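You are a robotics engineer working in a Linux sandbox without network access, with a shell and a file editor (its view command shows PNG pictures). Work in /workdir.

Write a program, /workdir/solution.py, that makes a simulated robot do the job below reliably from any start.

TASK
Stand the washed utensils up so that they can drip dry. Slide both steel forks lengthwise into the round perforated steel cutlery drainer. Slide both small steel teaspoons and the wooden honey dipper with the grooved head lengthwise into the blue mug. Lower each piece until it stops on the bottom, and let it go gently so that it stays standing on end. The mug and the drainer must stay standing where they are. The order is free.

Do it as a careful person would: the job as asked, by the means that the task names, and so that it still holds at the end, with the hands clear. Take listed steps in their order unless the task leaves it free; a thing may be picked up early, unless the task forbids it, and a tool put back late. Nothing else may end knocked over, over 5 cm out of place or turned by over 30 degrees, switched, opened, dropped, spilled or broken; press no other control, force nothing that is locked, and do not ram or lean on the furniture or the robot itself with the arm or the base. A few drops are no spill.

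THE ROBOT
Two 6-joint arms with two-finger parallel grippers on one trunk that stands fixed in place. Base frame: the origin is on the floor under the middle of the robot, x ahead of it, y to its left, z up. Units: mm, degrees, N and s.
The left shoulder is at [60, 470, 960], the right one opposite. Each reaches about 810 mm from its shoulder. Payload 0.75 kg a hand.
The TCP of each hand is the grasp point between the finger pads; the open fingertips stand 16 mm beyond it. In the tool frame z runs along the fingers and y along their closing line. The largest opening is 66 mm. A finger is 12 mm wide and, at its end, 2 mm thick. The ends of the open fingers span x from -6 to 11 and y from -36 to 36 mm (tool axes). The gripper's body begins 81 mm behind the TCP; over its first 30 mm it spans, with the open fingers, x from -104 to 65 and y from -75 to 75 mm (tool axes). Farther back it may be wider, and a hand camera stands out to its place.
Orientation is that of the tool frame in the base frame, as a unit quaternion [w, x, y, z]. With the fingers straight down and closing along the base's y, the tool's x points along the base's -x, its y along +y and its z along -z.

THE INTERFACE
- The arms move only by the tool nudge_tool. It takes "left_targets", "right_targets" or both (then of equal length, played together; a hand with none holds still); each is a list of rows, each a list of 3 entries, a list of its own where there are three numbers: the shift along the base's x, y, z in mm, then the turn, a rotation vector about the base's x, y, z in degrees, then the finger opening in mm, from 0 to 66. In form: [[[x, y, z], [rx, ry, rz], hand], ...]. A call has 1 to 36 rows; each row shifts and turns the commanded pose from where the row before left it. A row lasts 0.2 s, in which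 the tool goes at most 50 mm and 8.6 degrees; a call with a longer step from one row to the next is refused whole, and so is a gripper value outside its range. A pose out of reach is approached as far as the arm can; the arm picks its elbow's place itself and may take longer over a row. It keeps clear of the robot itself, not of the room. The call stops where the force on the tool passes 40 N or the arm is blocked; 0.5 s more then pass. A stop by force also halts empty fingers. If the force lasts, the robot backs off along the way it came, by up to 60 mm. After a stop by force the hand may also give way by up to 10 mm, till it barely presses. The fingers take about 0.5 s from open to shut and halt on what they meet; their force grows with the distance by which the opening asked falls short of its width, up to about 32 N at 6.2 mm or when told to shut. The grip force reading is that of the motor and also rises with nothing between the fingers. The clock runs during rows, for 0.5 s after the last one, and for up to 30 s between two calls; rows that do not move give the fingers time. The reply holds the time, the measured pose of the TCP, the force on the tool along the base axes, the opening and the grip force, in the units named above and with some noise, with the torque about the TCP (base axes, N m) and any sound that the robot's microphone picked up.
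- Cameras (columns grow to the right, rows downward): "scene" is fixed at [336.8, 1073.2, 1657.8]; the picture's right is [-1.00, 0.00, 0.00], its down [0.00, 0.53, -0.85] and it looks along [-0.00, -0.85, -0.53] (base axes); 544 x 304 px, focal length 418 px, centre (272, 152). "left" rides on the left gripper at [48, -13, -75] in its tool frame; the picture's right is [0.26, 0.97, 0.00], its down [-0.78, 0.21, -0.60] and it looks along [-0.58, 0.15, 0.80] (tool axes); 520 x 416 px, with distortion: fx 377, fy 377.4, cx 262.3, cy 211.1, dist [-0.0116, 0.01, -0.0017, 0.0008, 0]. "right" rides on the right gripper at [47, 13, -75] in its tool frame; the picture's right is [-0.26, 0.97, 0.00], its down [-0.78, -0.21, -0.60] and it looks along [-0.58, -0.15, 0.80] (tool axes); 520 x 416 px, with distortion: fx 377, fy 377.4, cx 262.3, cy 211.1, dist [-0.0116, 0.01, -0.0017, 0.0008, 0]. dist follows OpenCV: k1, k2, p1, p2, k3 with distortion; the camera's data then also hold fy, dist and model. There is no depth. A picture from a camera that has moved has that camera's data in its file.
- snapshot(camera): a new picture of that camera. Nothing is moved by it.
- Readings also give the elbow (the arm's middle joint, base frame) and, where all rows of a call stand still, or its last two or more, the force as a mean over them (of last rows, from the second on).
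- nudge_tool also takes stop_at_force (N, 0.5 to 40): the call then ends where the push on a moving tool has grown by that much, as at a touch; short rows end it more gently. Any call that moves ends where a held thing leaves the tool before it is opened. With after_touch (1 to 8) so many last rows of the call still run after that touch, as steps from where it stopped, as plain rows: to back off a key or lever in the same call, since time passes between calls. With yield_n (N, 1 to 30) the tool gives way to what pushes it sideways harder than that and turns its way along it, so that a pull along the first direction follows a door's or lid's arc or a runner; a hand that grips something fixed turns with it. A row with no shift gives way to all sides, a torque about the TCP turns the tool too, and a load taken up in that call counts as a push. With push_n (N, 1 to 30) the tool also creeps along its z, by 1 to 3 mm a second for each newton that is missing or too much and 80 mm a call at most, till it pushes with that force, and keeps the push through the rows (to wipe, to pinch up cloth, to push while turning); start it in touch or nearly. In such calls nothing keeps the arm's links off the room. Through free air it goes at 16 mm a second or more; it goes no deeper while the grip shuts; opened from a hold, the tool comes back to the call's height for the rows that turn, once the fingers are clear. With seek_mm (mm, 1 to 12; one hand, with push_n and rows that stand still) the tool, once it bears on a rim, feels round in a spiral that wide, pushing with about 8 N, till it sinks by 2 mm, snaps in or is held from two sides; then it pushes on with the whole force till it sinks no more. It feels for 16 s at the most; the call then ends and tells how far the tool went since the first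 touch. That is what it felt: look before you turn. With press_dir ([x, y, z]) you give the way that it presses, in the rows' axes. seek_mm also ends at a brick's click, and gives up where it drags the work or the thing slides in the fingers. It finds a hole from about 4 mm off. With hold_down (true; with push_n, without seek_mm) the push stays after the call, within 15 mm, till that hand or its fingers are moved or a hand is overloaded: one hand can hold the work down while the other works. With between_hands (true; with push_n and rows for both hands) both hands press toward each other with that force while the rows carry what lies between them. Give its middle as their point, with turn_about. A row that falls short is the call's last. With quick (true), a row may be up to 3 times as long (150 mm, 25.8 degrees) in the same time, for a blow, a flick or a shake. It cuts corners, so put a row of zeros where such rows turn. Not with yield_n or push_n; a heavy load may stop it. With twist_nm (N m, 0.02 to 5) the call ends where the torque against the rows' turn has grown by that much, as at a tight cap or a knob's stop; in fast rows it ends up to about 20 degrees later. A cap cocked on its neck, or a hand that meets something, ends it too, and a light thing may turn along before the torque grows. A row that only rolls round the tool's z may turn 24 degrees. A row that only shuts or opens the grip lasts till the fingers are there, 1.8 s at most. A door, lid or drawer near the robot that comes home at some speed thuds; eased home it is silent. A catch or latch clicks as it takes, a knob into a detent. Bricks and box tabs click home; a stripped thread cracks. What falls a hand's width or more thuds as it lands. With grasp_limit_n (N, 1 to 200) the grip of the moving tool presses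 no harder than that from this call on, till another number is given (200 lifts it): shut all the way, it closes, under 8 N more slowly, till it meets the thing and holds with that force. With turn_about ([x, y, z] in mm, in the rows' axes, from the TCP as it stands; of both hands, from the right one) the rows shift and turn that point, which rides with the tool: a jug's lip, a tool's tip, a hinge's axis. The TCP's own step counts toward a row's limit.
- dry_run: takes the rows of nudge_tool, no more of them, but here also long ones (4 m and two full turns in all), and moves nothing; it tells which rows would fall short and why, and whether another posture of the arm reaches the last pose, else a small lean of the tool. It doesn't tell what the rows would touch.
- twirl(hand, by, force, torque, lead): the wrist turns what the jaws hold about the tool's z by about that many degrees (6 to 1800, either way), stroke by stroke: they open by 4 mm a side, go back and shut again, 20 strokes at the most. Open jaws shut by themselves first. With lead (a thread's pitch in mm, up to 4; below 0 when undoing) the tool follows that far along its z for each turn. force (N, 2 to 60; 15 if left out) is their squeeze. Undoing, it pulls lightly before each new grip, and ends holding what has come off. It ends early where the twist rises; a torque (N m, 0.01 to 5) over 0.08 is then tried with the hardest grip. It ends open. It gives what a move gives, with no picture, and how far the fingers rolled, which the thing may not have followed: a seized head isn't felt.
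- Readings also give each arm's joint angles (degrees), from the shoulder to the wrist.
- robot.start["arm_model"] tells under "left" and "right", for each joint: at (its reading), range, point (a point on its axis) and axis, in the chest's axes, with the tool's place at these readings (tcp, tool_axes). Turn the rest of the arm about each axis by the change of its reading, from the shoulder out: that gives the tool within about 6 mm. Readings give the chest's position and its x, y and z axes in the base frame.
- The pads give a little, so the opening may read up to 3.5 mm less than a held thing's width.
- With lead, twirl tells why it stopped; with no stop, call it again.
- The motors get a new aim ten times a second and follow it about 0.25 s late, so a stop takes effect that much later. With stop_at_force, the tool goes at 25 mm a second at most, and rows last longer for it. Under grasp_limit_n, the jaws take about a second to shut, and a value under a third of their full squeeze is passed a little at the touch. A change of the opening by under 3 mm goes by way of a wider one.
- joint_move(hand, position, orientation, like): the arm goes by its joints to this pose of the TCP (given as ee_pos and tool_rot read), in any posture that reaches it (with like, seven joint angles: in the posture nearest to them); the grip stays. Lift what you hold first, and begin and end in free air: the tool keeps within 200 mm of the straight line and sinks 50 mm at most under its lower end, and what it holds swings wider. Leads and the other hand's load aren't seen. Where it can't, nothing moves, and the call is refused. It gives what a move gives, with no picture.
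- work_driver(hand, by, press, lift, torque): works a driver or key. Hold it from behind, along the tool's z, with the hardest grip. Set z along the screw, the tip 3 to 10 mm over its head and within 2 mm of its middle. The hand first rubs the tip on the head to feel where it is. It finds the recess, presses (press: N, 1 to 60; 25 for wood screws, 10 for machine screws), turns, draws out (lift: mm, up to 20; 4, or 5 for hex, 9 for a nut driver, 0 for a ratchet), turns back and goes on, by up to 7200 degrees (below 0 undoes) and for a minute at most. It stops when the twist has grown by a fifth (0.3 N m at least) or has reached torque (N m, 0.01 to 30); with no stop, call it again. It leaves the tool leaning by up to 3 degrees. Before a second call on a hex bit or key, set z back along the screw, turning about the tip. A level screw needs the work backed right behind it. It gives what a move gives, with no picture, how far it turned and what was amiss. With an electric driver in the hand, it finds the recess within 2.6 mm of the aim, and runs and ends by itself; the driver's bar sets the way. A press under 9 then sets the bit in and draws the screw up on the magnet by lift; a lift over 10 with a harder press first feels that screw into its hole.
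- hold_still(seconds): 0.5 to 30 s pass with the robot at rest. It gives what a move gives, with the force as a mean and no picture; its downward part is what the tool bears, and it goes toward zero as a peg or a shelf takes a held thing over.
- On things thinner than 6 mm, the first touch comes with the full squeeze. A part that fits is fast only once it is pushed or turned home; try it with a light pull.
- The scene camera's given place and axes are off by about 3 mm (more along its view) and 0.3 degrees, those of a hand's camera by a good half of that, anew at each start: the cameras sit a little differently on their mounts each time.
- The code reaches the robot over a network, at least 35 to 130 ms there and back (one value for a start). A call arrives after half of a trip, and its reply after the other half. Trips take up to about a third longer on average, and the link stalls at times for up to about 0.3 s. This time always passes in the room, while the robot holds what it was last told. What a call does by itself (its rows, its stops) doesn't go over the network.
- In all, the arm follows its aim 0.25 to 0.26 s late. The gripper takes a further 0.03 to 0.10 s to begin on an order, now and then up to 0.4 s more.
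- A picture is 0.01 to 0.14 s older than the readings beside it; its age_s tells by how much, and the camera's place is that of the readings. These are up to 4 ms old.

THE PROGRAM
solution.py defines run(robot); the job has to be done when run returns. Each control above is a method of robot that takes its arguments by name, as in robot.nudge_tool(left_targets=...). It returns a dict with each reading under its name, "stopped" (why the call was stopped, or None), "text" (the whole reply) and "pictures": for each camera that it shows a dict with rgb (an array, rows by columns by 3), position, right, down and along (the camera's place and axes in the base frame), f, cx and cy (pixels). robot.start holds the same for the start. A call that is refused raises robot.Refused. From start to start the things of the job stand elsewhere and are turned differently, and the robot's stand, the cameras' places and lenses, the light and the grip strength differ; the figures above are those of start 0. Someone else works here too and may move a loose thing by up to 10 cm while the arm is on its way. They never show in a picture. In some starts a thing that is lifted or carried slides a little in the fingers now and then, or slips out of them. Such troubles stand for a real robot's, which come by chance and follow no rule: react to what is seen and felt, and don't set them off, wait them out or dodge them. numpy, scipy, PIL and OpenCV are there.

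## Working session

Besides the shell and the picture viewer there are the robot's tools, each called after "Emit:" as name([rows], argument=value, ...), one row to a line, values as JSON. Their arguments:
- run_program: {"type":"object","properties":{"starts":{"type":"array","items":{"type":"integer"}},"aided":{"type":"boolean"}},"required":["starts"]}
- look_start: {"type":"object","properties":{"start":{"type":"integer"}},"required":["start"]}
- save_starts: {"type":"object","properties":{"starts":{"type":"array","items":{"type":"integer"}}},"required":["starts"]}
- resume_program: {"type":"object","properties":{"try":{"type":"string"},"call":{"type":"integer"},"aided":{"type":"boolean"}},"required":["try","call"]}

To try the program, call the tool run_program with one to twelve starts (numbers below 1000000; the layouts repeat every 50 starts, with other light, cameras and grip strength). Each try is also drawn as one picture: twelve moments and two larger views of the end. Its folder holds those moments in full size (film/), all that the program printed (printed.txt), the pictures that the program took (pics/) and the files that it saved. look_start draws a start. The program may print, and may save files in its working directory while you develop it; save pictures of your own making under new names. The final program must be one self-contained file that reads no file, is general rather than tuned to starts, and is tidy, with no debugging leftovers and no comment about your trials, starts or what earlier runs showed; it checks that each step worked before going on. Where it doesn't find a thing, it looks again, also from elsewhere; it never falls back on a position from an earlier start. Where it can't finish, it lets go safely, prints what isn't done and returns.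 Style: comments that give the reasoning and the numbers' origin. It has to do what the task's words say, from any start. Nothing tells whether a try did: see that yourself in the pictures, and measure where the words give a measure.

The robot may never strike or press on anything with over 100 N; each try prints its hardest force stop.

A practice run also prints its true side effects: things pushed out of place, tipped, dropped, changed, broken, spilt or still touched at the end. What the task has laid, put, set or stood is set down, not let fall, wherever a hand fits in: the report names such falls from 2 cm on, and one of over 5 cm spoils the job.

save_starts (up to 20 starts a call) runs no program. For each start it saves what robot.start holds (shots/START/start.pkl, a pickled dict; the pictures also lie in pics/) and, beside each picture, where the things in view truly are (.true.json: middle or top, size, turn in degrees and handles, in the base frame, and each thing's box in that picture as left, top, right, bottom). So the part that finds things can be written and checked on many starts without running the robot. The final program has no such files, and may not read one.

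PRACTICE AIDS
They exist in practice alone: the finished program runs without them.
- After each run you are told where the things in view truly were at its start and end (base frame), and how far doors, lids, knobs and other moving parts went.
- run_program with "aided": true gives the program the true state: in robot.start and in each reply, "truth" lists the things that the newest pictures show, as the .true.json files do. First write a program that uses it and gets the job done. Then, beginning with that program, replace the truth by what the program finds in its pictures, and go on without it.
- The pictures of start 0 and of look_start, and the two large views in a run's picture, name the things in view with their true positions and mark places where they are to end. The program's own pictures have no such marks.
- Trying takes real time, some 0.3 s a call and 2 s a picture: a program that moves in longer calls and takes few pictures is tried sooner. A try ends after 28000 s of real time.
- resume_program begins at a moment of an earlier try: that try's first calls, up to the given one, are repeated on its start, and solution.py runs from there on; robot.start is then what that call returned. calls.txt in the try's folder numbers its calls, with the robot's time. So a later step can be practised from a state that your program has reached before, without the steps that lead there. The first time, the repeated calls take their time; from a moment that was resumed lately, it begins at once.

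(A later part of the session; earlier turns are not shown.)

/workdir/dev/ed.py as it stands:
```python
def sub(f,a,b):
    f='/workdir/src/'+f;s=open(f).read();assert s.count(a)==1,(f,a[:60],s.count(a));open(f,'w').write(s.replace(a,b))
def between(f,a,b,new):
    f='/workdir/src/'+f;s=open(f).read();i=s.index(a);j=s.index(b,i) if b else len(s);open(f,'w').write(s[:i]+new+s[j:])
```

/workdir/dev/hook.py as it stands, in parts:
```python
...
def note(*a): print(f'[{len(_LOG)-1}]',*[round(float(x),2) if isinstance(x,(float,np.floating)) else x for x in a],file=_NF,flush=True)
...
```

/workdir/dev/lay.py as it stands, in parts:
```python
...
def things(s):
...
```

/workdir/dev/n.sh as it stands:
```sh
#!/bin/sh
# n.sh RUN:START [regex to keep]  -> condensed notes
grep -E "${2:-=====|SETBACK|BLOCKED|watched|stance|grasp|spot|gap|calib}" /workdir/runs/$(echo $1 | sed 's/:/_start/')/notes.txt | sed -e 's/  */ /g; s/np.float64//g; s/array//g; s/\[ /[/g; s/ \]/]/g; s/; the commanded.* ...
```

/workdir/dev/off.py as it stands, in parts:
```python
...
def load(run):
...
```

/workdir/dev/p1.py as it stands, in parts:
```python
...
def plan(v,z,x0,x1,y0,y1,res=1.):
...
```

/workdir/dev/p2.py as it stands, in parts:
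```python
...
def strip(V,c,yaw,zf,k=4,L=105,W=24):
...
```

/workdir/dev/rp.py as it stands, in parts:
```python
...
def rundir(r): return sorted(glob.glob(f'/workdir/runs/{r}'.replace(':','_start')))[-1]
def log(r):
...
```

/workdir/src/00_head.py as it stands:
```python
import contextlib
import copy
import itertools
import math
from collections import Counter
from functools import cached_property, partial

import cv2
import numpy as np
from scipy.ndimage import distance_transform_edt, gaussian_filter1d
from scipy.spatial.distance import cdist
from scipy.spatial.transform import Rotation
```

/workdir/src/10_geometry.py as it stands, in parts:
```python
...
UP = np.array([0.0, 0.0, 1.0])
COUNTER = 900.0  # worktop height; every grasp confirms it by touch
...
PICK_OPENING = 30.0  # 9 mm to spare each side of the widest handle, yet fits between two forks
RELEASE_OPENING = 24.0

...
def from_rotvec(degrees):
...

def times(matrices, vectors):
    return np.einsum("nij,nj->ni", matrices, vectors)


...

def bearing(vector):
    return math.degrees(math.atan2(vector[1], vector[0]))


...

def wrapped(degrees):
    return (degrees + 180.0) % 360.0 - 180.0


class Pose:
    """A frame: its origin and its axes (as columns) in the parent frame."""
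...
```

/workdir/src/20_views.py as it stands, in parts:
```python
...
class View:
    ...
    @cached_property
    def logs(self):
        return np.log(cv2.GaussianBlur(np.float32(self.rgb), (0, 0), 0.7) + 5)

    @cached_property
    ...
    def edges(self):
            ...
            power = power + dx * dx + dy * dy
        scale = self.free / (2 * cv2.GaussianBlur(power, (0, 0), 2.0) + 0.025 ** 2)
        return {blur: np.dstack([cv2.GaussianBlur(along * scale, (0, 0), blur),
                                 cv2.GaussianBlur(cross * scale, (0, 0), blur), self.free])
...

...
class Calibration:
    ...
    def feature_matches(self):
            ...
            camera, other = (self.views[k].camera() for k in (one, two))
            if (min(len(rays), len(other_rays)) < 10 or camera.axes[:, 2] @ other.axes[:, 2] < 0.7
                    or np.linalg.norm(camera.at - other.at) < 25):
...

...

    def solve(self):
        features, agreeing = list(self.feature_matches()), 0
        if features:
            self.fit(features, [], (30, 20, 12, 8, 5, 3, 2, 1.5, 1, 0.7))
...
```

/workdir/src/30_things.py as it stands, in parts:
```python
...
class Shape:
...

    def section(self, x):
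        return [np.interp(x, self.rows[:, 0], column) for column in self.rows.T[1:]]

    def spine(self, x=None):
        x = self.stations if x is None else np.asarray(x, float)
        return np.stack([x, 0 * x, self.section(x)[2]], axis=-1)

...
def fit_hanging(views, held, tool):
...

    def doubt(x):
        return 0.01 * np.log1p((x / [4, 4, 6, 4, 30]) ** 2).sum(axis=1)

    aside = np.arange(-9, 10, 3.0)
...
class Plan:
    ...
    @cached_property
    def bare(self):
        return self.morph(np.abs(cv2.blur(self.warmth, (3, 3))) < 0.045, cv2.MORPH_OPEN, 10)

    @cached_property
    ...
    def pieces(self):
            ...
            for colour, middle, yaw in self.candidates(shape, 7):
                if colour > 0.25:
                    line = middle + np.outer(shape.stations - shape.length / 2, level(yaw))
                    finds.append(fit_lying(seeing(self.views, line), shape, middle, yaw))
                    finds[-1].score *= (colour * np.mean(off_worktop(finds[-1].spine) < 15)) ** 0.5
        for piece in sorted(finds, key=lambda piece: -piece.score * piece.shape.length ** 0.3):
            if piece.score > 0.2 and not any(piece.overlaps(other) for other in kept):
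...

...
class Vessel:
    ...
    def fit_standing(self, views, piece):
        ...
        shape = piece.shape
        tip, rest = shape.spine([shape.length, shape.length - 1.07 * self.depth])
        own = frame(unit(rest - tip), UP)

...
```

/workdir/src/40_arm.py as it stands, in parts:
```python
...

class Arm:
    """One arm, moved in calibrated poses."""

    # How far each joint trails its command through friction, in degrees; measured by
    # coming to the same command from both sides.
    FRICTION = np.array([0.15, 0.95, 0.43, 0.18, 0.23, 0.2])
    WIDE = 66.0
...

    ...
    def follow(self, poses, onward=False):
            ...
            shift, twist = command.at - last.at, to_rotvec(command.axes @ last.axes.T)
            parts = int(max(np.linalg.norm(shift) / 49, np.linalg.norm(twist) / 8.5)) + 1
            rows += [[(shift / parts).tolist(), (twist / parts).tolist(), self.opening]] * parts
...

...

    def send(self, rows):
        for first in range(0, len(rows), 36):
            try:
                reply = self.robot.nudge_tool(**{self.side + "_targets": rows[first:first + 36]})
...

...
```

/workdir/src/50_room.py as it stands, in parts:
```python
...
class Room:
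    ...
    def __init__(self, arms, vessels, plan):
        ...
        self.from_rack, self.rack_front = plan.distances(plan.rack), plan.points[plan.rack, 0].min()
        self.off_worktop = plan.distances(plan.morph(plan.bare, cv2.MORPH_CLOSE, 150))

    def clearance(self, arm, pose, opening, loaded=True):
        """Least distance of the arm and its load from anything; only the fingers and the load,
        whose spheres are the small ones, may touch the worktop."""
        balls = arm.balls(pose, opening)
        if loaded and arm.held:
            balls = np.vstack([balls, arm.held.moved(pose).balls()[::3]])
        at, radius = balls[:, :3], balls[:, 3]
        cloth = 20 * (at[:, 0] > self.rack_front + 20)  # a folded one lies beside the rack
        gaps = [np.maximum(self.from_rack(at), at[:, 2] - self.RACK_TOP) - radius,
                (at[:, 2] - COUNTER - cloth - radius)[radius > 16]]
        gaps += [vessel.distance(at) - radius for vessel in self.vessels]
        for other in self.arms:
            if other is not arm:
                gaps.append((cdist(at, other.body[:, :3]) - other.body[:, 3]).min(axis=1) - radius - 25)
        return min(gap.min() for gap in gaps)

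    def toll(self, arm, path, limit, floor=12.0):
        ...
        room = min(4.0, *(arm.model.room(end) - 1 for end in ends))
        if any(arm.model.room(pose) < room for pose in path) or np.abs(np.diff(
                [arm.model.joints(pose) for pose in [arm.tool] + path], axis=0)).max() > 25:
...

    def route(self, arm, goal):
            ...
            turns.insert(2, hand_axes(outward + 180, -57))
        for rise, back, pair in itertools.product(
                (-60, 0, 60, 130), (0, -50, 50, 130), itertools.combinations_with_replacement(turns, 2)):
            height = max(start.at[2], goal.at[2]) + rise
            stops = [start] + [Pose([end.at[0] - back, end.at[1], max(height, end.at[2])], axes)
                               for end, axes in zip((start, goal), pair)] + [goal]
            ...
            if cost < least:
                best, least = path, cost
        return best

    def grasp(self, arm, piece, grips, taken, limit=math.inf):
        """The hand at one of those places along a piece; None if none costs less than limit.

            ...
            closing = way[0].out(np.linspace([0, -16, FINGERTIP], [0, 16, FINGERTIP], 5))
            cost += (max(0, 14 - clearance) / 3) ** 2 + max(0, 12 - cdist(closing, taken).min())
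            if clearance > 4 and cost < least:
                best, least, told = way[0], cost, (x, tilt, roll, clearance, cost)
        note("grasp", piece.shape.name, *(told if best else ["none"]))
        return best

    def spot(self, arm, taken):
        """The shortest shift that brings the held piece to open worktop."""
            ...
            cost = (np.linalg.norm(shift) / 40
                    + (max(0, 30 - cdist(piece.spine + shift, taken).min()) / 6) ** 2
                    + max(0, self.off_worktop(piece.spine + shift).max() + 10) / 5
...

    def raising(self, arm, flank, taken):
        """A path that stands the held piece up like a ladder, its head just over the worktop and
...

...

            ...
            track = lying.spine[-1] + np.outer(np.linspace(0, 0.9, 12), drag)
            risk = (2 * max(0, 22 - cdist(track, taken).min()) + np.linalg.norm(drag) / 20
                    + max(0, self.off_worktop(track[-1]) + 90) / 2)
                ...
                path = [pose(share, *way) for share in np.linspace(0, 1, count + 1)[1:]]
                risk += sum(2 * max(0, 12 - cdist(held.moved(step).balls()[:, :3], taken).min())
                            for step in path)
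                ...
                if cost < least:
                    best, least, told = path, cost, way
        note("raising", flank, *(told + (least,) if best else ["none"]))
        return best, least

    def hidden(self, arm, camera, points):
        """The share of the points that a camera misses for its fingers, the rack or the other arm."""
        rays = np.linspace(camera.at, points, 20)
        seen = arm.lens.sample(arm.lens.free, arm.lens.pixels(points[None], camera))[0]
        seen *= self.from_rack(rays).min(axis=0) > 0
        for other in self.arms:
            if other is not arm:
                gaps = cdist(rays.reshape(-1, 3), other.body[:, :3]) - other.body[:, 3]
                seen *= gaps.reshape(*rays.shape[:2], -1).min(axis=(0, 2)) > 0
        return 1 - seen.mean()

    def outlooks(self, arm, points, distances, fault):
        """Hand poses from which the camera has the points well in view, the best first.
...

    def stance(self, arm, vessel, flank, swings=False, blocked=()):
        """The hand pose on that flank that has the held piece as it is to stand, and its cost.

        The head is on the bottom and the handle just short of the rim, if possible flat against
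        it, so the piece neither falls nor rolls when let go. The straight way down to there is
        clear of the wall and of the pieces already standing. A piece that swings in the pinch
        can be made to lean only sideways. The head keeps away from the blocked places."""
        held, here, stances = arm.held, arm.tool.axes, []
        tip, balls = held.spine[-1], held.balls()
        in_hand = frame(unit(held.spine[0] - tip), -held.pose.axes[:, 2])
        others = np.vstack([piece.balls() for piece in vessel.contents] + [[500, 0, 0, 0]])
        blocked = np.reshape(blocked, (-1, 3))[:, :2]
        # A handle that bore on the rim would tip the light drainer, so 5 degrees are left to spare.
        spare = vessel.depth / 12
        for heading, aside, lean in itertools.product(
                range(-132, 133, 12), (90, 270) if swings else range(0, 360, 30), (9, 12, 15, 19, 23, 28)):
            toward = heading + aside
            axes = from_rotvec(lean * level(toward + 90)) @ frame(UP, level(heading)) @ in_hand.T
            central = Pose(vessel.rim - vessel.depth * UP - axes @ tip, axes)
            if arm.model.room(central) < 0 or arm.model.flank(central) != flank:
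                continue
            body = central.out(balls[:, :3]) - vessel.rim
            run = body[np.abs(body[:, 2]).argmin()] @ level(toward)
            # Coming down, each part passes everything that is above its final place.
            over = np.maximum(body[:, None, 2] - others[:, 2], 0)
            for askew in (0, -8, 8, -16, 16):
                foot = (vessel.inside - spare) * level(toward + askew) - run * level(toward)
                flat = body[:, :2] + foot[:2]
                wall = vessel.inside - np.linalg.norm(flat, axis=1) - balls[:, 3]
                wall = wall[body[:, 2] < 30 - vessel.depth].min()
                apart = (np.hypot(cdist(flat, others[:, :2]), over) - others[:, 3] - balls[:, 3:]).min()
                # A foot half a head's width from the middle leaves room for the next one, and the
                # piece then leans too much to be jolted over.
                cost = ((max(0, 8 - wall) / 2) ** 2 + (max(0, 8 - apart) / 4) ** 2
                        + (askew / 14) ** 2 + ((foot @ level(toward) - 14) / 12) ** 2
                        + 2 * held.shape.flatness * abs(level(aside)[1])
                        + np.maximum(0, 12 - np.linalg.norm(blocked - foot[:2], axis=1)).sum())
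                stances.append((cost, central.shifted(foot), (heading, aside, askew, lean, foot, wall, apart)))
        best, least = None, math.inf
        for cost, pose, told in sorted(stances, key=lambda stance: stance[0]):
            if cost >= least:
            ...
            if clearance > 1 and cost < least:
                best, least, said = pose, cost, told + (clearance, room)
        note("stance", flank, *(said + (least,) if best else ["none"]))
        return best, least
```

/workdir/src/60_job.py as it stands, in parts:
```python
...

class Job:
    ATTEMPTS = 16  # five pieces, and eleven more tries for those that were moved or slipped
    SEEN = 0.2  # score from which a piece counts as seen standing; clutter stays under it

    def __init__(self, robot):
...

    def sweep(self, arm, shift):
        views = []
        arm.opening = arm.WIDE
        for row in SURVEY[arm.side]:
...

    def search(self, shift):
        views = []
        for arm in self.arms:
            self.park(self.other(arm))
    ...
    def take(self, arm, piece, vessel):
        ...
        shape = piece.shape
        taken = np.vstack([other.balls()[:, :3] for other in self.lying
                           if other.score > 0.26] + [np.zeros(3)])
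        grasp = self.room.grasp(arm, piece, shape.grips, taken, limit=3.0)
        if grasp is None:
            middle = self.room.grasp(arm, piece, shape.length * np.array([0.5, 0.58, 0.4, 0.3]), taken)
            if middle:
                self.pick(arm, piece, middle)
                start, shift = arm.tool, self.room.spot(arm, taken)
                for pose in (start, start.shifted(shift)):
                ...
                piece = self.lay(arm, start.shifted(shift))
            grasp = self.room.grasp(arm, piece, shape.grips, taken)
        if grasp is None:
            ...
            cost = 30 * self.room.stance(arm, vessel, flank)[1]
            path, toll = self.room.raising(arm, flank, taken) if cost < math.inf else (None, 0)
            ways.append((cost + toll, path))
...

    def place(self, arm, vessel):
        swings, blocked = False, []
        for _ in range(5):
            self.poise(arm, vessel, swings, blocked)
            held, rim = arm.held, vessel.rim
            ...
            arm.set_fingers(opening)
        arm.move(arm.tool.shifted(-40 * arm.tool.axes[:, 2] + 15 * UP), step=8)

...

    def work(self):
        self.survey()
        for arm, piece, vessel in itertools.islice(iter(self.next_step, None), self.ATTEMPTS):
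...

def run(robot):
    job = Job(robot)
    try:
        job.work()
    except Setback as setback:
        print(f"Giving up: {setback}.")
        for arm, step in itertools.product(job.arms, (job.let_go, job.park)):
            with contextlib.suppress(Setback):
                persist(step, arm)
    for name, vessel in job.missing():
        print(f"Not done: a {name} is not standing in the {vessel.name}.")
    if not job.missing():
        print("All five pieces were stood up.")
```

```bash
cd /workdir/dev; ./n.sh 022:39 '=====|stance|watched|sink|SETBACK|gap|BLOCK|grasp|raising|refit|found' 170 | sed -n 1,75p; python3 q3.py 022:39 176 186 fork
```

```text
[39] found [('fork', (0.46), ([278.8, -304.5, 905.7])), ('teaspoon', (0.5), ([354.6, 237. , 902.7])), ('teaspoon', (0.5), ([296.5, 87.4, 908.2])), ('honey dipper', (0.48)
[39] ===== fork right [278.8 -304.5 905.7] 0.46
[45] grasp fork 28 0 0 14.15 1.0
[47] refit 0.38 [1.9 -2.8 0.]
[49] refit 0.38 [0. -0.4 0.]
[55] sink [10.9 8.1 5.8 3.2 2.4 2.3] [0.6 0.7 2.3] 3.97
[59] gap 10.3 10.63
[59] stance -1 12 180 0 12 [-14.9 -3.2 0.] 35.26 505.83 17.85 28.74 1.14
[59] raising -1 220 -40 1 [69.2 193.7 -19.6] 341.66
[59] stance 1 48 150 0 12 [-13.1 -4.2 0.] 32.68 501.68 13.08 24.04 1.8
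[59] raising 1 -40 0 1 [69.2 193.7 -19.6] 59.44
[60] SETBACK the right arm was stopped: stopped in row 13 (right hand): the held thing left the tool 0.0
[99] found [('fork', (0.46), ([339.6, -219.4, 907.8])), ('honey dipper', (0.48), ([415.9, -225.2, 910.2])), ('teaspoon', (0.5), ([296.5, 87.1, 907.6])), ('teaspoon', (0.4
[99] ===== fork right [339.6 -219.4 907.8] 0.46
[106] grasp fork none
[106] grasp fork 97.5 0 0 27.62 0.0
[108] refit 0.3 [1.4 -0.9 0.]
[110] refit 0.34 [-0.3 -1.1 0.]
[117] sink [11.5 8. 5.7 3.3 0.7 0.4 0.4] [0.7 -1.1 0.4] 3.95
[121] gap 6.3 6.49
[130] sink [10.4 7.8 5.6 3.6 0.3 0.2 0.1] [0.1 -1.6 0.1] 4.67
[136] grasp fork 20 0 0 28.73 0.0
[138] refit 0.4 [-0.4 1.5 0.9]
[140] refit 0.4 [-0.3 -1.5 0.]
[148] sink [12.2 10. 6.9 4.6 1.8 0.2 0.1 -0.] [0.8 -1.6 -0.] 5.34
[152] gap 10.6 10.76
[152] stance -1 12 180 0 12 [-14.9 -3.2 0.] 35.26 505.83 25.02 28.41 1.11
[152] raising -1 260 -40 1 [44.7 189.8 -18.5] 327.41
[152] stance 1 72 180 0 9 [-6.9 -21.2 0.] 29.05 493.02 14.08 37.64 1.5
[152] raising 1 0 0 1 [44.7 189.8 -18.5] 27.64
[153] stance 1.0 72 180 0 9 [-6.9 -21.2 0.] 29.05 493.02 14.08 37.64 0.89
[165] watched 2 [6.6 -2.8 -0.] 0.34 [1.6 -0. -4.8]
[165] stance 1.0 48 180 -8 12 [-14.4 -7. 0.] 31.65 501.16 21.93 23.9 0.83
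[179] sink [11.6 8.5 6.9 4.1 3.8 4.] [-0.4 -2. 4.] 4.87
[190] ===== fork right [368.3 -284.5 906.6] 0.41
[190] grasp fork none
[190] grasp fork 97.5 0 0 42.55 0.0
[193] refit 0.29 [1. -1.7 0.]
[195] refit 0.31 [0. 0.5 0.]
[202] sink [10.8 8.5 6.2 3.2 1.8 1.7 1.9] [0.2 -0.9 1.9] 6.14
[205] gap 6.3 6.49
[214] sink [10.3 7.2 4.4 2.3 -0.2 -0.3 -0.3] [-0.7 -0.7 -0.3] 4.37
[218] grasp fork 20 0 0 19.41 0.0
[220] refit 0.41 [-1. 1.5 0.2]
[222] refit 0.39 [0.1 -0.2 0.]
[230] sink [11.1 8.3 5.9 3.2 1. -0.6 -0.7 -0.5] [-0.5 -0.3 -0.5] 5.85
[234] gap 10.8 10.76
[234] stance -1 12 150 -8 12 [-10.8 9.9 0.] 28.47 8.84 17.23 30.99 2.14
[234] raising -1 220 -40 1 [101.5 96.8 -8.8] 354.81
[234] stance 1 96 180 0 9 [2.3 -22.2 0.] 29.05 7.31 13.73 21.58 1.53
[234] raising 1 0 0 1 [73.1 193.7 -17.5] 27.45
[235] SETBACK the right arm was stopped: stopped in row 8 (right hand): the held thing left the tool 0.0
[274] found [('fork', (0.48), ([333.4, -256. , 907.5])), ('honey dipper', (0.49), ([412. , -223.7, 910.2])), ('teaspoon', (0.5), ([354.5, 236.9, 903.])), ('teaspoon', (0.
[274] ===== teaspoon left [354.5 236.9 903.] 0.5
[280] grasp teaspoon 14 -5 0 12.2 1.92
[282] refit 0.4 [0.4 0.6 0.]
[284] refit 0.36 [0.5 0.3 0.]
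[291] sink [10.6 8.6 6. 3.6 0.4 -0.4 -0.4] [-0.1 -0. -0.4] 4.05
[295] gap 8.6 8.7
[295] stance -1 -36 0 0 12 [6.5 -4.7 0.] 14.72 470.12 9.75 33.09 1.88
[295] raising -1 -240 40 1 [-51.2 -70. -1.6] 314.31
[295] stance 1 -96 60 8 15 [7.6 -0.7 0.] 7.38 462.35 6.26 28.61 6.03
[295] raising 1 0 0 1 [-2.3 -140. -3.2] 27.77
[296] stance 1.0 -96 60 8 15 [7.6 -0.7 0.] 7.38 462.35 6.26 28.61 5.48
[308] watched 2 [-3.8 0.8 -0.] 0.33 [2.3 -0. -2.9]
[308] stance 1.0 -96 60 8 15 [7.6 -0.7 0.] 7.38 462.35 4.08 28.75 7.79
[323] sink [13.2 11.2 8.7 6.3 6.1 6.1 5.9] [-1.1 0.3 5.9] 7.65
[335] ===== teaspoon left [296.5 87. 908.2] 0.49
[335] grasp teaspoon 14 0 0 13.27 0.06
[338] refit 0.41 [-0.1 -0.7 0.]
[340] refit 0.34 [0.6 -0.6 0.]
[348] sink [11.6 8.3 6. 4.1 1.3 -0.6 -0.7 -0.6] [0. 1.4 -0.6] 5.3
[352] gap 8.4 8.45
[352] stance -1 -12 60 0 15 [5.2 5.8 0.] 7.5 3.78 9.26 24.11 4.71
[352] raising -1 0 40 1 [72.1 138.2 -7.8] 50.16
176 nudg r [ 463.3 -238.5 1074.7] z [62. 70. 34.] gap 10.6 ('fork', [483, -221, 1006], 49, 108, [-73.0, 3.0, 2.0]) 
177 nudg r [ 463.1 -238.6 1071.9] z [63. 70. 33.] gap 10.6 ('fork', [483, -221, 1003], 49, 108, [-74.0, 3.0, 2.0]) 
178 nudg r [ 462.9 -239.  1071.6] z [62. 70. 34.] gap 10.6 ('fork', [484, -221, 1003], 48, 108, [-74.0, 3.0, 2.0]) 
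179 nudg r [ 462.6 -239.7 1071.7] z [62. 70. 35.] gap 10.6 ('fork', [484, -222, 1003], 47, 109, [-74.0, 4.0, 2.0]) 
180 nudg r [ 463.3 -239.6 1071.3] z [63. 70. 35.] gap 10.6 ('fork', [484, -222, 1003], 47, 108, [-73.0, 3.0, 2.0]) 
181 nudg r [ 463.7 -239.9 1071.1] z [63. 70. 34.] gap 14.6 ('fork', [481, -224, 999], 46, 110, [-76.0, 2.0, -2.0]) 
182 nudg r [ 463.8 -239.9 1071.1] z [63. 70. 34.] gap 23.8 ('fork', [481, -224, 999], 46, 110, [-76.0, 2.0, -3.0]) 
183 nudg r [ 436.6 -265.7 1076.5] z [62. 70. 34.] gap 23.8 ('fork', [481, -224, 999], 46, 110, [-93.0, 5.0, 31.0]) 
184 nudg r [ 419.4 -250.9 1167.6] z [-19.  57. -80.] gap 65.5 
185 nudg r [ 527.3 -217.7 1203.7] z [ 55.  15. -82.] gap 65.5 
```

```bash
cd /workdir/dev; cat sl.py; python3 sl.py 022 | cut -c1-160; python3 - <<'E'
from rp import *
L=pickle.load(open(rundir('022:39')+'/log.pkl','rb'))
for i in (59,60,152,153,234,235,523,524):
    n,k,d=L[i];print(i,n,len(list(k.values())[0]),d['right_gripper_force'],d['right_finger_gap'],d['right_ee_pos'],d['right_contact_force'],d.get('sound'),[l for l in d['text'].split('\n') if 'sound' in l or 'heard' in l])
E
python3 q3.py 022:39 58 61 fork;python3 q3.py 022:39 151 154 fork; python3 q3.py 022:39 233 236 fork; python3 q3.py 022:39 522 525 fork
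```

```text
"gap after grip / after raising / slips, per end grip"
from rp import *
R=[r[14:] for a in sys.argv[1:] for r in sorted(glob.glob('/workdir/runs/'+a.replace(':','_start')+'*' * (':' not in a)))];n=Counter()
for r in R:
    L=pickle.load(open(rundir(r)+'/log.pkl','rb'));N=open(rundir(r)+'/notes.txt').read()
    for m in re.finditer(r'\[(\d+)\] gap ([\d.]+) ([\d.]+)\n\[\d+\] stance',N):
        i=int(m[1]);h='left' if 'left_targets' in L[i][1] else 'right';G=[];ev=''
        for j in range(i,len(L)):
            if L[j][0]=='snapshot': continue
            d=L[j][2];t=L[j][1].get(h+'_targets')
            if t and t[0][2]>0: break
            G.append(d[h+'_finger_gap'])
            if d['stopped']: ev='SLIP +%d %s of %d z %d'%(j-i,d['stopped'][11:17],len(t or []),d[h+'_ee_pos'][2]);break
        g=re.findall(r'grasp (.*)',N[:m.start()])[-1];n[m[3]]+=1
        if ev or min(G)<G[0]-1.5: print(r,i,h[0],g[:26],m[3],'F',L[i][2][h+'_gripper_force'],G[:4],ev)
print(n)
022_start39 59 r fork 28 0 0 14.15 1.0 10.63 F 22.8 [10.3, 0.0] SLIP +1 row 13 of 19 z 1032
022_start39 234 r fork 20 0 0 19.41 0.0 10.76 F 22.8 [10.8, 0.0] SLIP +1 row 8  of 15 z 1004
022_start39 523 r fork 20 0 0 26.3 0.0 10.76 F 23.3 [10.8, 0.0] SLIP +1 row 11 of 17 z 1028
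Counter({'10.76': 18, '8.45': 8, '7.4': 8, '8.7': 7, '8.76': 1, '10.63': 1})
59 nudge_tool 3 22.8 10.3 [275.6, -240.9, 915.3] [1.1, 2.6, 3.9] None []
60 nudge_tool 19 17.3 0.0 [362.9, -189.3, 1032.9] [-10.1, -5.4, -4.3] None []
152 nudge_tool 3 23.5 10.6 [344.6, -225.7, 915.4] [-7.1, -4.4, -0.1] None []
153 nudge_tool 15 23.2 10.6 [345.6, -185.9, 1106.8] [8.8, 5.4, 0.8] None []
234 nudge_tool 3 22.8 10.8 [333.8, -217.5, 915.3] [-5.5, -3.3, -0.1] None []
235 nudge_tool 15 16.7 0.0 [358.3, -170.7, 1004.3] [-10.8, -7.7, -4.8] None []
523 nudge_tool 3 23.3 10.8 [305.2, -244.7, 915.6] [2.9, 0.5, 5.7] None []
524 nudge_tool 17 16.8 0.0 [356.8, -199.0, 1028.9] [-10.1, -5.1, -4.6] None []
58 nudg r [ 272.4 -238.5  916.6] z [   0.   -1. -100.] gap 30.0 ('fork', [282, -308, 911], -84, 0, [-70.0, 2.0, 6.0]) ('fork', [371, -287, 911], -97, 0, [-59.0, 93.0, 6.0]) 
59 nudg r [ 271.5 -239.3  916.6] z [  -0.   -1. -100.] gap 10.3 ('fork', [281, -309, 911], -84, 1, [-70.0, 2.0, 6.0]) ('fork', [371, -287, 911], -97, 0, [-58.0, 94.0, 6.0]) 
60 nudg r [ 365.  -188.3 1039.7] z [ 26.  76. -60.] gap 0.0 stopped in row 13 (right hand): the held thing left the tool; the commanded pose is now the measured one
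151 nudg r [ 342.1 -223.2  916.7] z [   0.    1. -100.] gap 30.2 ('fork', [327, -297, 911], -103, 0, [-75.0, 2.0, 5.0]) ('fork', [371, -287, 911], -97, 0, [-55.0, 43.0, 5.0]) 
152 nudg r [ 341.2 -224.1  916.8] z [  -0.    1. -100.] gap 10.6 ('fork', [326, -298, 911], -103, 0, [-75.0, 2.0, 5.0]) ('fork', [371, -287, 911], -97, 0, [-54.0, 43.0, 5.0]) 
153 nudg r [ 352.4 -189.7 1118. ] z [24. 97. -2.] gap 10.6 ('fork', [353, -191, 1044], -132, 87, [-74.0, 3.0, 1.0]) 
233 nudg r [ 331.  -216.4  916.8] z [  -1.    1. -100.] gap 30.6 ('fork', [325, -295, 911], -97, 0, [-79.0, 4.0, 5.0]) 
234 nudg r [ 330.3 -215.9  916.8] z [  -2.    1. -100.] gap 10.8 ('fork', [324, -294, 911], -96, 0, [-78.0, 3.0, 5.0]) 
235 nudg r [ 358.4 -168.7 1009.8] z [  7.  60. -80.] gap 0.0 stopped in row 8 (right hand): the held thing left the tool; the commanded pose is now the measured one
522 nudg r [ 301.7 -243.1  916.8] z [   1.   -1. -100.] gap 30.2 ('fork', [293, -322, 911], -99, 0, [-79.0, 3.0, 6.0]) 
523 nudg r [ 301.4 -243.1  916.8] z [   1.   -1. -100.] gap 10.8 ('fork', [293, -322, 911], -98, 0, [-79.0, 4.0, 6.0]) 
524 nudg r [ 357.8 -197.6 1034.5] z [ 26.  69. -67.] gap 0.0 stopped in row 11 (right hand): the held thing left the tool; the commanded pose is now the measured one
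```

```bash
cd /workdir/dev; cp -r ../src /tmp/src_022; python3 - <<'E'
from ed import *
f='50_room.py'
sub(f,'''        self.off_worktop = plan.distances(plan.morph(plan.bare, cv2.MORPH_CLOSE, 150))
''','''        self.off_worktop = plan.distances(plan.morph(plan.bare, cv2.MORPH_CLOSE, 150))
        self.mind([])

    def mind(self, pieces):
        """Takes these as the pieces that lie about, but for the doubtful finds."""
        self.taken = np.vstack([piece.balls()[:, :3] for piece in pieces if piece.score > 0.26]
                               + [np.zeros(3)])

    def from_pieces(self, points):
        return cdist(points, self.taken).min()
''')
sub(f,'''        whose spheres are the small ones, may touch the worktop."""''','''        whose spheres are the small ones, may touch the worktop and what lies on it."""''')
sub(f,'''        cloth = 20 * (at[:, 0] > self.rack_front + 20)  # a folded one lies beside the rack
        gaps = [np.maximum(self.from_rack(at), at[:, 2] - self.RACK_TOP) - radius,
                (at[:, 2] - COUNTER - cloth - radius)[radius > 16]]
''','''        # The lying pieces and the folded cloth beside the rack are some 20 mm high.
        covered = ((cdist(at[:, :2], self.taken[::4, :2]).min(axis=1) < 30)
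                   | (at[:, 0] > self.rack_front + 20))
        gaps = [np.maximum(self.from_rack(at), at[:, 2] - self.RACK_TOP) - radius,
                (at[:, 2] - COUNTER - 20 * covered - radius)[radius > 16]]
''')
sub(f,'def grasp(self, arm, piece, grips, taken, limit=math.inf):','def grasp(self, arm, piece, grips, limit=math.inf):')
sub(f,'max(0, 12 - cdist(closing, taken).min())','max(0, 12 - self.from_pieces(closing))')
sub(f,'def spot(self, arm, taken):','def spot(self, arm):')
sub(f,'cdist(piece.spine + shift, taken).min()','self.from_pieces(piece.spine + shift)')
sub(f,'def raising(self, arm, flank, taken):','def raising(self, arm, flank):')
sub(f,'cdist(track, taken).min()','self.from_pieces(track)')
sub(f,'cdist(held.moved(step).balls()[:, :3], taken).min()','self.from_pieces(held.moved(step).balls()[:, :3])')
f='60_job.py'
sub(f,'''        taken = np.vstack([other.balls()[:, :3] for other in self.lying
                           if other.score > 0.26] + [np.zeros(3)])
''','''        self.room.mind(self.lying)
''')
sub(f,'shape.grips, taken, limit=3.0)','shape.grips, limit=3.0)')
sub(f,'0.4, 0.3]), taken)','0.4, 0.3]))')
sub(f,'self.room.spot(arm, taken)','self.room.spot(arm)')
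sub(f,'shape.grips, taken)','shape.grips)')
sub(f,'raising(arm, flank, taken)','raising(arm, flank)')
E
cd ..; grep -n taken src/*.py | cut -c1-120; (python3 dev/fake.py 0 25 > /tmp/f0.txt 2>&1 & python3 dev/fake.py 25 50 > /tmp/f1.txt 2>&1 & ) ; sleep 5; tail -12 dev/fake.py
```

```text
src/30_things.py:129:    doubt(x) is taken off the score of unlikely numbers."""
src/30_things.py:400:        """Refits the pieces, the plainest first; its edges then cannot be taken for another's."""
src/30_things.py:425:        """From the vessel taken as solid, with its handle and what stands in it."""
src/50_room.py:18:        self.taken = np.vstack([piece.balls()[:, :3] for piece in pieces if piece.score > 0.26]
src/50_room.py:22:        return cdist(points, self.taken).min()
src/50_room.py:32:        covered = ((cdist(at[:, :2], self.taken[::4, :2]).min(axis=1) < 30)
def f(x): return '%.2g'%x if isinstance(x,float) and abs(x)<10 else '%d'%x if isinstance(x,float) else str(np.int32(x)).replace('\n','') if isinstance(x,(np.ndarray,list)) else str(x)
if __name__=='__main__':
    off.print=lambda*a:0;ALL={}
    for n in range(int(sys.argv[1]),int(sys.argv[2])):
        NOTES.clear();t=time.time();J=build(n)
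        try: J.work()
        except Setback as e: NOTES.append(('SETBACK',e))
        ALL[n]=list(NOTES)
        for a in NOTES:
            if len(sys.argv)>3 and a[0] in('=====','stance','raising','looked','steep','grasp') or a[0]=='SETBACK' or a[0]=='spot' : print(n,*map(f,a))
        if len(sys.argv)>3: print('time',time.time()-t)
    pickle.dump(ALL,open(f'/tmp/fake{sys.argv[1]}.pkl','wb'))
```

```bash
cd /workdir; cat > final.sh <<'E'
#!/bin/sh
# the final file: no hook, no note(...) lines, no lines marked DEV
cat src/*.py | grep -v '^ *note(' | grep -v '# DEV$' > ${1:-solution.py}
E
chmod +x final.sh
cd dev; python3 - <<'E'
from ed import *
f='50_room.py'
sub(f,'''                best, least, told = way[0], cost, (x, tilt, roll, clearance, cost)
''','''                best, least = way[0], cost
                told = (x, tilt, roll, clearance, cost)  # DEV
''')
sub(f,'''                    best, least, told = path, cost, way
''','''                    best, least = path, cost
                    told = way  # DEV
''')
sub(f,'''                stances.append((cost, central.shifted(foot), (heading, aside, askew, lean, foot, wall, apart)))
''','''                stances.append((cost, central.shifted(foot)))
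                stances[-1][1].told = (heading, aside, askew, lean, foot, wall, apart)  # DEV
''')
sub(f,'for cost, pose, told in sorted(stances','for cost, pose in sorted(stances')
sub(f,'''                best, least, said = pose, cost, told + (clearance, room)
''','''                best, least = pose, cost
                said = pose.told + (clearance, room)  # DEV
''')
E
cd ..; ./final.sh /tmp/final.py; awk 'length>100{print FILENAME":"FNR": "$0}' /tmp/final.py; python3 -m pyflakes /tmp/final.py; python3 -m pycodestyle --max-line-length=100 /tmp/final.py | head; sed -n 10,16p /tmp/final.py; grep -n -B3 '^# -----' /tmp/final.py | cut -c1-60
```

```text
/tmp/final.py:242:         wood = cv2.erode(np.float32((self.sample(self.free, pixels) > 0.99) & (np.abs(tint) < 0.06)),
/tmp/final.py:247:         return np.tanh((fine - coarse) / 0.02) * wood  # streaks differ by 2 %; shadows count no more
/tmp/final.py:891:             self.lead = np.clip(self.lead + self.FRICTION * step / 0.1, -self.FRICTION, self.FRICTION)
/tmp/final.py:1004:                 gaps.append((cdist(at, other.body[:, :3]) - other.body[:, 3]).min(axis=1) - radius - 25)
/tmp/final.py:1037:                 (-60, 0, 60, 130), (0, -50, 50, 130), itertools.combinations_with_replacement(turns, 2)):
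/tmp/final.py:1132:         """The share of the points that a camera misses for its fingers, the rack or the other arm."""
/tmp/final.py:1146:         here, eye, middle, poses = arm.model.joints(arm.tool), arm.lens.eye(), points.mean(axis=0), []
/tmp/final.py:1147:         spots = np.array([(0, 0, 1), (0, -0.2, 1), (-0.2, -0.1, 1), (0.2, -0.1, 1)])  # in the picture
/tmp/final.py:1175:                 range(-132, 133, 12), (90, 270) if swings else range(0, 360, 30), (9, 12, 15, 19, 23, 28)):
/tmp/final.py:1190:                 apart = (np.hypot(cdist(flat, others[:, :2]), over) - others[:, 3] - balls[:, 3:]).min()
/tmp/final.py:1207:             clearance = min(self.clearance(arm, step, RELEASE_OPENING, loaded=False) for step in way)
/tmp/final.py:1322:             outlooks = itertools.islice(self.room.outlooks(arm, points, distances, fault_or_same), 8)
/tmp/final.py:1440:         """Brings the held piece over the place where it is to stand; gives the hand's pose there."""
/tmp/final.py:1479:         for opening in (arm.gap + 4, RELEASE_OPENING):  # it settles while the fingers still guide it
from scipy.ndimage import distance_transform_edt, gaussian_filter1d
from scipy.spatial.distance import cdist
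from scipy.spatial.transform import Rotation

# ---------------------------------------------------------------- geometry

UP = np.array([0.0, 0.0, 1.0])
11-from scipy.spatial.distance import cdist
12-from scipy.spatial.transform import Rotation
13-
14:# -------------------------------------------------------
--
144-        wrist's stops keep the hand from getting to the 
145-        return math.copysign(1, self.joints(pose)[3])
146-
147:# ------------------------------------------------------
--
378-
379-
380-
381:# ------------------------------------------------------
--
819-    return float(np.median(warmth[light > np.percentile(
820-
821-
822:# ------------------------------------------------------
--
965-                                np.append(hand[:, 3], np
966-
967-
968:# ------------------------------------------------------
--
1212-        return best, least
1213-
1214-
1215:# -----------------------------------------------------
python3.13: No module named pyflakes
python3.13: No module named pycodestyle
```

```bash
cd /workdir/dev; python3 - <<'E'
from ed import *
p='/workdir/src/00_head.py';s=open(p).read()
open(p,'w').write('''"""Stands two forks in the cutlery drainer, and two teaspoons and a honey dipper in the mug.

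1. Both hand cameras sweep the worktop. The same pictures calibrate the arms, whose readings are
   some degrees off, and show the dish rack, the two vessels and the pieces.
2. Each piece is pinched near its handle's end, raised upright and carried head down to its
   vessel, where the other hand's camera measures how it hangs over the rim.
3. It is lowered till the bottom stops it, leaning so that its handle nearly touches the rim, and
   is let go. A look into the vessel tells whether it stands.

After a setback the hand is emptied safely, the worktop is searched again and the piece gets
another try.

Units are mm, degrees and N, in the base frame unless said otherwise. The sizes of the things and
of the hand are measured in the hand cameras' pictures. Costs only rank choices: each term is
scaled so that 1 is a slight drawback, for a path as much as one more row.
"""

'''+s)
f='10_geometry.py'
sub(f,'RELEASE_OPENING = 24.0','RELEASE_OPENING = 24.0  # frees the widest handle, yet stays off the ones standing beside it')
sub(f,'''def times(matrices, vectors):
''','''def times(matrices, vectors):
    """Each matrix times its own vector."""
''')
sub(f,'''def bearing(vector):
''','''def bearing(vector):
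    """Its direction seen from above, from x toward y."""
''')
p='/workdir/src/10_geometry.py';s=open(p).read();open(p,'w').write(s.rstrip('\n')+'\n\n\n')
p='/workdir/src/20_views.py';s=open(p).read();open(p,'w').write(s.strip('\n')+'\n')
f='20_views.py'
sub(f,'''        wood = cv2.erode(np.float32((self.sample(self.free, pixels) > 0.99) & (np.abs(tint) < 0.06)),
                         np.ones((7, 7), np.uint8))
''','''        wood = (self.sample(self.free, pixels) > 0.99) & (np.abs(tint) < 0.06)  # half of STEEL
        wood = cv2.erode(np.float32(wood), np.ones((7, 7), np.uint8))
''')
sub(f,'''        return np.tanh((fine - coarse) / 0.02) * wood  # streaks differ by 2 %; shadows count no more
''','''        # The streaks differ by about 2 % in brightness; a shadow's edge is to count no more.
        return np.tanh((fine - coarse) / 0.02) * wood
''')
sub(f,'''    def logs(self):
''','''    def logs(self):
        """Log brightness per colour; the 5 keeps the grain of dark places from being blown up."""
''')
sub(f,'''        scale = self.free / (2 * cv2.GaussianBlur(power, (0, 0), 2.0) + 0.025 ** 2)
''','''        # Slopes under 2.5 % a pixel are the camera's grain or the wood's.
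        scale = self.free / (2 * cv2.GaussianBlur(power, (0, 0), 2.0) + 0.025 ** 2)
''')
sub(f,'''            if (min(len(rays), len(other_rays)) < 10''','''            # SIFT copes with views up to 45 degrees apart, and rays need some baseline to meet.
            if (min(len(rays), len(other_rays)) < 10''')
sub(f,'''    def solve(self):
''','''    def solve(self):
        """Fits from coarse to fine, and gives how many grain matches agree in the end."""
''')
f='30_things.py'
sub(f,'''    def section(self, x):
''','''    def section(self, x):
        """Half width, half thickness and height at x."""
''')
sub(f,'''    def spine(self, x=None):
''','''    def spine(self, x=None):
        """Points on the middle line."""
''')
sub(f,'''    def doubt(x):
        return 0.01 * np.log1p((x / [4, 4, 6, 4, 30]) ** 2).sum(axis=1)
''','''    def doubt(x):  # the list holds what a sound grip may be off by
        return 0.01 * np.log1p((x / [4, 4, 6, 4, 30]) ** 2).sum(axis=1)
''')
sub(f,'''    def bare(self):
''','''    def bare(self):
        """Cells that are nearer to the wood's warmth than to that of any piece."""
''')
sub(f,'''                if colour > 0.25:
''','''                if colour > 0.25:  # steel mirrors the wood, so only a part of it need look cold
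''')
sub(f,'''        for piece in sorted(finds, key''','''        # A spoon's outline also fits a part of a fork, so the longer shape gets a slight lead.
        for piece in sorted(finds, key''')
sub(f,'''        tip, rest = shape.spine([shape.length, shape.length - 1.07 * self.depth])
''','''        # At a lean of 20 degrees, 1.07 times the depth lies between the bottom and the rim.
        tip, rest = shape.spine([shape.length, shape.length - 1.07 * self.depth])
''')
f='40_arm.py'
sub(f,'''    # How far each joint trails its command through friction, in degrees; measured by
    # coming to the same command from both sides.
''','''    # How far each joint trails its command through friction, in degrees: half the gap between
    # its readings when it comes to the same command from either side.
''')
sub(f,'''            self.lead = np.clip(self.lead + self.FRICTION * step / 0.1, -self.FRICTION, self.FRICTION)
''','''            # Each joint is led by its friction in the way it goes, fully from a step of 0.1 on.
            self.lead = self.FRICTION * np.clip(self.lead / self.FRICTION + step / 0.1, -1, 1)
''')
sub(f,'''            parts = int(max(''','''            # A row may go 50 mm and 8.6 degrees at the most.
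            parts = int(max(''')
sub(f,'''    def send(self, rows):
''','''    def send(self, rows):
        """Plays rows, 36 to a call. A refusal, a stop or a lost piece is a setback."""
''')
f='50_room.py'
sub(f,'''        for other in self.arms:
            if other is not arm:
                gaps.append((cdist(at, other.body[:, :3]) - other.body[:, 3]).min(axis=1) - radius - 25)
        return min(gap.min() for gap in gaps)
''','''        gaps.append(self.from_other(arm, at) - radius - 25)  # either arm may sag by 10 mm or more
        return min(gap.min() for gap in gaps)
''')
sub(f,'''    def clearance(self''','''    def from_other(self, arm, points):
        """Each point's distance from the other arm."""
        body = next(other.body for other in self.arms if other is not arm)
        return (cdist(points, body[:, :3]) - body[:, 3]).min(axis=1)

    def clearance(self''')
sub(f,'''        for rise, back, pair in itertools.product(
                (-60, 0, 60, 130), (0, -50, 50, 130), itertools.combinations_with_replacement(turns, 2)):
''','''        for rise, back, pair in itertools.product(
                (-60, 0, 60, 130), (0, -50, 50, 130),
                itertools.combinations_with_replacement(turns, 2)):
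''')
sub(f,'''        if any(arm.model.room(pose) < room''','''        # Steps are 7 degrees or so; a joint that jumps by 25 is flipping over.
        if any(arm.model.room(pose) < room''')
between(f,'    def hidden(self','    def outlooks','''    def hidden(self, arm, camera, points):
        """The share of the points that the fingers, the rack or the other arm hide."""
        rays = np.linspace(camera.at, points, 20)
        seen = arm.lens.sample(arm.lens.free, arm.lens.pixels(points[None], camera))[0]
        seen *= self.from_rack(rays).min(axis=0) > 0
        seen *= self.from_other(arm, rays.reshape(-1, 3)).reshape(len(rays), -1).min(axis=0) > 0
        return 1 - seen.mean()

''')
sub(f,'''        here, eye, middle, poses = arm.model.joints(arm.tool), arm.lens.eye(), points.mean(axis=0), []
        spots = np.array([(0, 0, 1), (0, -0.2, 1), (-0.2, -0.1, 1), (0.2, -0.1, 1)])  # in the picture
''','''        here, eye, middle = arm.model.joints(arm.tool), arm.lens.eye(), points.mean(axis=0)
        # Rays through the part of the picture that lies between the open fingers.
        spots, poses = np.array([(0, 0, 1), (0, -0.2, 1), (-0.2, -0.1, 1), (0.2, -0.1, 1)]), []
''')
p='/workdir/src/50_room.py';s=open(p).read();i=s.index('    def stance(self')
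open(p,'w').write(s[:i]+'''    def stance(self, arm, vessel, flank, swings=False, blocked=()):
        """Of the ways to stand the held piece, the best that the hand can come down to and draw
        back from: its pose, or None, and its cost."""
        here, best, least = arm.tool.axes, None, math.inf
        ways = ways_to_stand(arm, vessel, flank, swings, blocked)
        for cost, pose in sorted(ways, key=lambda entry: entry[0]):
            if cost >= least:
                break
            way = [pose.shifted(height * UP) for height in (0, 30, 60, vessel.depth + ENTRY)]
            way.append(drawn_back(pose))
            room = min(map(arm.model.room, way))
            if room < 6 or self.clearance(arm, pose, RELEASE_OPENING, loaded=False) < 1:
                continue
            clearance = min(self.clearance(arm, step, RELEASE_OPENING, loaded=False)
                            for step in way)
            cost += ((max(0, 14 - clearance) / 5) ** 2.5 + (max(0, 20 - room) / 12) ** 2
                     + (np.linalg.norm(to_rotvec(pose.axes @ here.T)) / 100) ** 0.5)
            if clearance > 1 and cost < least:
                best, least = pose, cost
                said = pose.told + (clearance, room)  # DEV
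        note("stance", flank, *(said + (least,) if best else ["none"]))
        return best, least


def ways_to_stand(arm, vessel, flank, swings, blocked):
    """Yields the hand poses on that flank that have the held piece as it may stand, with costs.

    The head is on the bottom and the handle just short of the rim, if possible flat against it,
    so the piece neither falls nor rolls when let go. The straight way down to there is clear of
    the wall and of the pieces already standing. A piece that swings in the pinch can be made to
    lean only sideways. The head keeps away from the blocked places."""
    held = arm.held
    tip, balls = held.spine[-1], held.balls()
    in_hand = frame(unit(held.spine[0] - tip), -held.pose.axes[:, 2])
    # One sphere far away stands in for the contents of an empty vessel.
    others = np.vstack([piece.balls() for piece in vessel.contents] + [[500, 0, 0, 0]])
    blocked = np.reshape(blocked, (-1, 3))[:, :2]
    # A handle that bore on the rim would tip the light drainer, so 5 degrees are left to spare.
    spare = vessel.depth / 12
    for heading, aside, lean in itertools.product(
            range(-132, 133, 12), (90, 270) if swings else range(0, 360, 30),
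            (9, 12, 15, 19, 23, 28)):
        toward = heading + aside
        axes = from_rotvec(lean * level(toward + 90)) @ frame(UP, level(heading)) @ in_hand.T
        central = Pose(vessel.rim - vessel.depth * UP - axes @ tip, axes)
        if arm.model.room(central) < 0 or arm.model.flank(central) != flank:
            continue
        body = central.out(balls[:, :3]) - vessel.rim
        run = body[np.abs(body[:, 2]).argmin()] @ level(toward)
        # Coming down, each part passes everything that is above its final place.
        over = np.maximum(body[:, None, 2] - others[:, 2], 0)
        for askew in (0, -8, 8, -16, 16):
            foot = (vessel.inside - spare) * level(toward + askew) - run * level(toward)
            flat = body[:, :2] + foot[:2]
            wall = vessel.inside - np.linalg.norm(flat, axis=1) - balls[:, 3]
            wall = wall[body[:, 2] < 30 - vessel.depth].min()
            apart = np.min(np.hypot(cdist(flat, others[:, :2]), over) - others[:, 3] - balls[:, 3:])
            # 8 mm is twice what the head's place may be off by. A foot half a head's width from
            # the middle leaves room for the next one, yet leans too much to be jolted over.
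            cost = ((max(0, 8 - wall) / 2) ** 2 + (max(0, 8 - apart) / 4) ** 2
                    + (askew / 14) ** 2 + ((foot @ level(toward) - 14) / 12) ** 2
                    + 2 * held.shape.flatness * abs(level(aside)[1])
                    + np.maximum(0, 12 - np.linalg.norm(blocked - foot[:2], axis=1)).sum())
            pose = central.shifted(foot); pose.told = (heading, aside, askew, lean, foot, wall, apart); yield cost, pose; continue  # DEV
            yield cost, central.shifted(foot)
''')
f='40_arm.py'
sub(f,'''class Arm:
''','''def drawn_back(pose):
    """The hand once its open fingers are off the handle of a standing piece."""
    return pose.shifted(-40 * pose.axes[:, 2] + 15 * UP)


class Arm:
''')
f='60_job.py'
p='/workdir/src/60_job.py';s=open(p).read();open(p,'w').write(s.replace('arm.tool.shifted(-40 * arm.tool.axes[:, 2] + 15 * UP)','drawn_back(arm.tool)'))
sub(f,'''            outlooks = itertools.islice(self.room.outlooks(arm, points, distances, fault_or_same), 8)
            path = next(filter(None, (self.room.route(arm, pose) for pose in outlooks)), None)
''','''            outlooks = self.room.outlooks(arm, points, distances, fault_or_same)
            routes = (self.room.route(arm, pose) for pose in itertools.islice(outlooks, 8))
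            path = next(filter(None, routes), None)
''')
sub(f,'''"""Brings the held piece over the place where it is to stand; gives the hand's pose there."""''','''"""Brings the held piece over the place where it is to stand, and gives that stance."""''')
sub(f,'''        for opening in (arm.gap + 4, RELEASE_OPENING):  # it settles while the fingers still guide it
''','''        for opening in (arm.gap + 4, RELEASE_OPENING):  # it settles while the fingers guide it
''')
sub(f,'''    def place(self, arm, vessel):
''','''    def place(self, arm, vessel):
        """Stands the held piece on the vessel's bottom. If it is stopped higher up, it is drawn
        out and tried at another spot."""
''')
sub(f,'''    def sweep(self, arm, shift):
''','''    def sweep(self, arm, shift):
        """Views from the survey poses; once the room is known, from those that are clear."""
''')
sub(f,'''    def search(self, shift):
''','''    def search(self, shift):
        """Finds the pieces on the worktop anew."""
''')
sub(f,'''class Job:
''','''class Job:
    """The steps of the job, and what is known about the things."""

''')
E
cd ..; ./final.sh /tmp/final.py; awk 'length>100{print FILENAME":"FNR": "$0}' /tmp/final.py; python3 - <<'E'
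import ast,re
s=open('/tmp/final.py').read();t=ast.parse(s)
names=[n.name for n in ast.walk(t) if isinstance(n,(ast.FunctionDef,ast.ClassDef))]+[x.id for n in t.body if isinstance(n,ast.Assign) for x in ast.walk(n.targets[0]) if isinstance(x,ast.Name)]+[a.asname or a.name for n in t.body if isinstance(n,(ast.Import,ast.ImportFrom)) for a in n.names]
print('unused',[n for n in names if len(re.findall(r'\b'+n+r'\b',s))<2])
E
cat dev/ed.py; sed -n '/def hidden/,/def outlooks/p' src/50_room.py
```

```text
unused ['wrapped', '__matmul__']
def sub(f,a,b):
    f='/workdir/src/'+f;s=open(f).read();assert s.count(a)==1,(f,a[:60],s.count(a));open(f,'w').write(s.replace(a,b))
def between(f,a,b,new):
    f='/workdir/src/'+f;s=open(f).read();i=s.index(a);j=s.index(b,i) if b else len(s);open(f,'w').write(s[:i]+new+s[j:])
    def hidden(self, arm, camera, points):
        """The share of the points that the fingers, the rack or the other arm hide."""
        rays = np.linspace(camera.at, points, 20)
        seen = arm.lens.sample(arm.lens.free, arm.lens.pixels(points[None], camera))[0]
        seen *= self.from_rack(rays).min(axis=0) > 0
        seen *= self.from_other(arm, rays.reshape(-1, 3)).reshape(len(rays), -1).min(axis=0) > 0
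        return 1 - seen.mean()

    def outlooks(self, arm, points, distances, fault):
```

```bash
cd /workdir/dev; grep -l wrapped *.py | tr '\n' ' '; python3 - <<'E'
from ed import *
sub('10_geometry.py','''def wrapped(degrees):
    return (degrees + 180.0) % 360.0 - 180.0


''','')
between('60_job.py','def run(robot):',None,'''def run(robot):
    job = Job(robot)
    try:
        job.work()
    except Exception as trouble:  # whatever ends the work, the hands have to be emptied safely
        _tb.print_exc()  # DEV
        print(f"Giving up: {trouble}.")
        for arm, step in itertools.product(job.arms, (job.let_go, job.park)):
            with contextlib.suppress(Setback):
                persist(step, arm)
    job.report()
''')
sub('60_job.py','''    def work(self):
''','''    def report(self):
        missing = self.missing()
        for name, vessel in missing:
            print(f"Not done: a {name} is not standing in the {vessel.name}.")
        for name, vessel in Counter(self.missing(self.SEEN)) - Counter(missing):
            print(f"A {name} was set down in the {vessel.name}, but does not show plainly there.")
        if not missing:
            print("All five pieces were stood up.")

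    def work(self):
''')
E
cat /tmp/f0.txt /tmp/f1.txt | grep -v spot; pgrep -f fake.py
```

```text
p8.py 8723
8724
```

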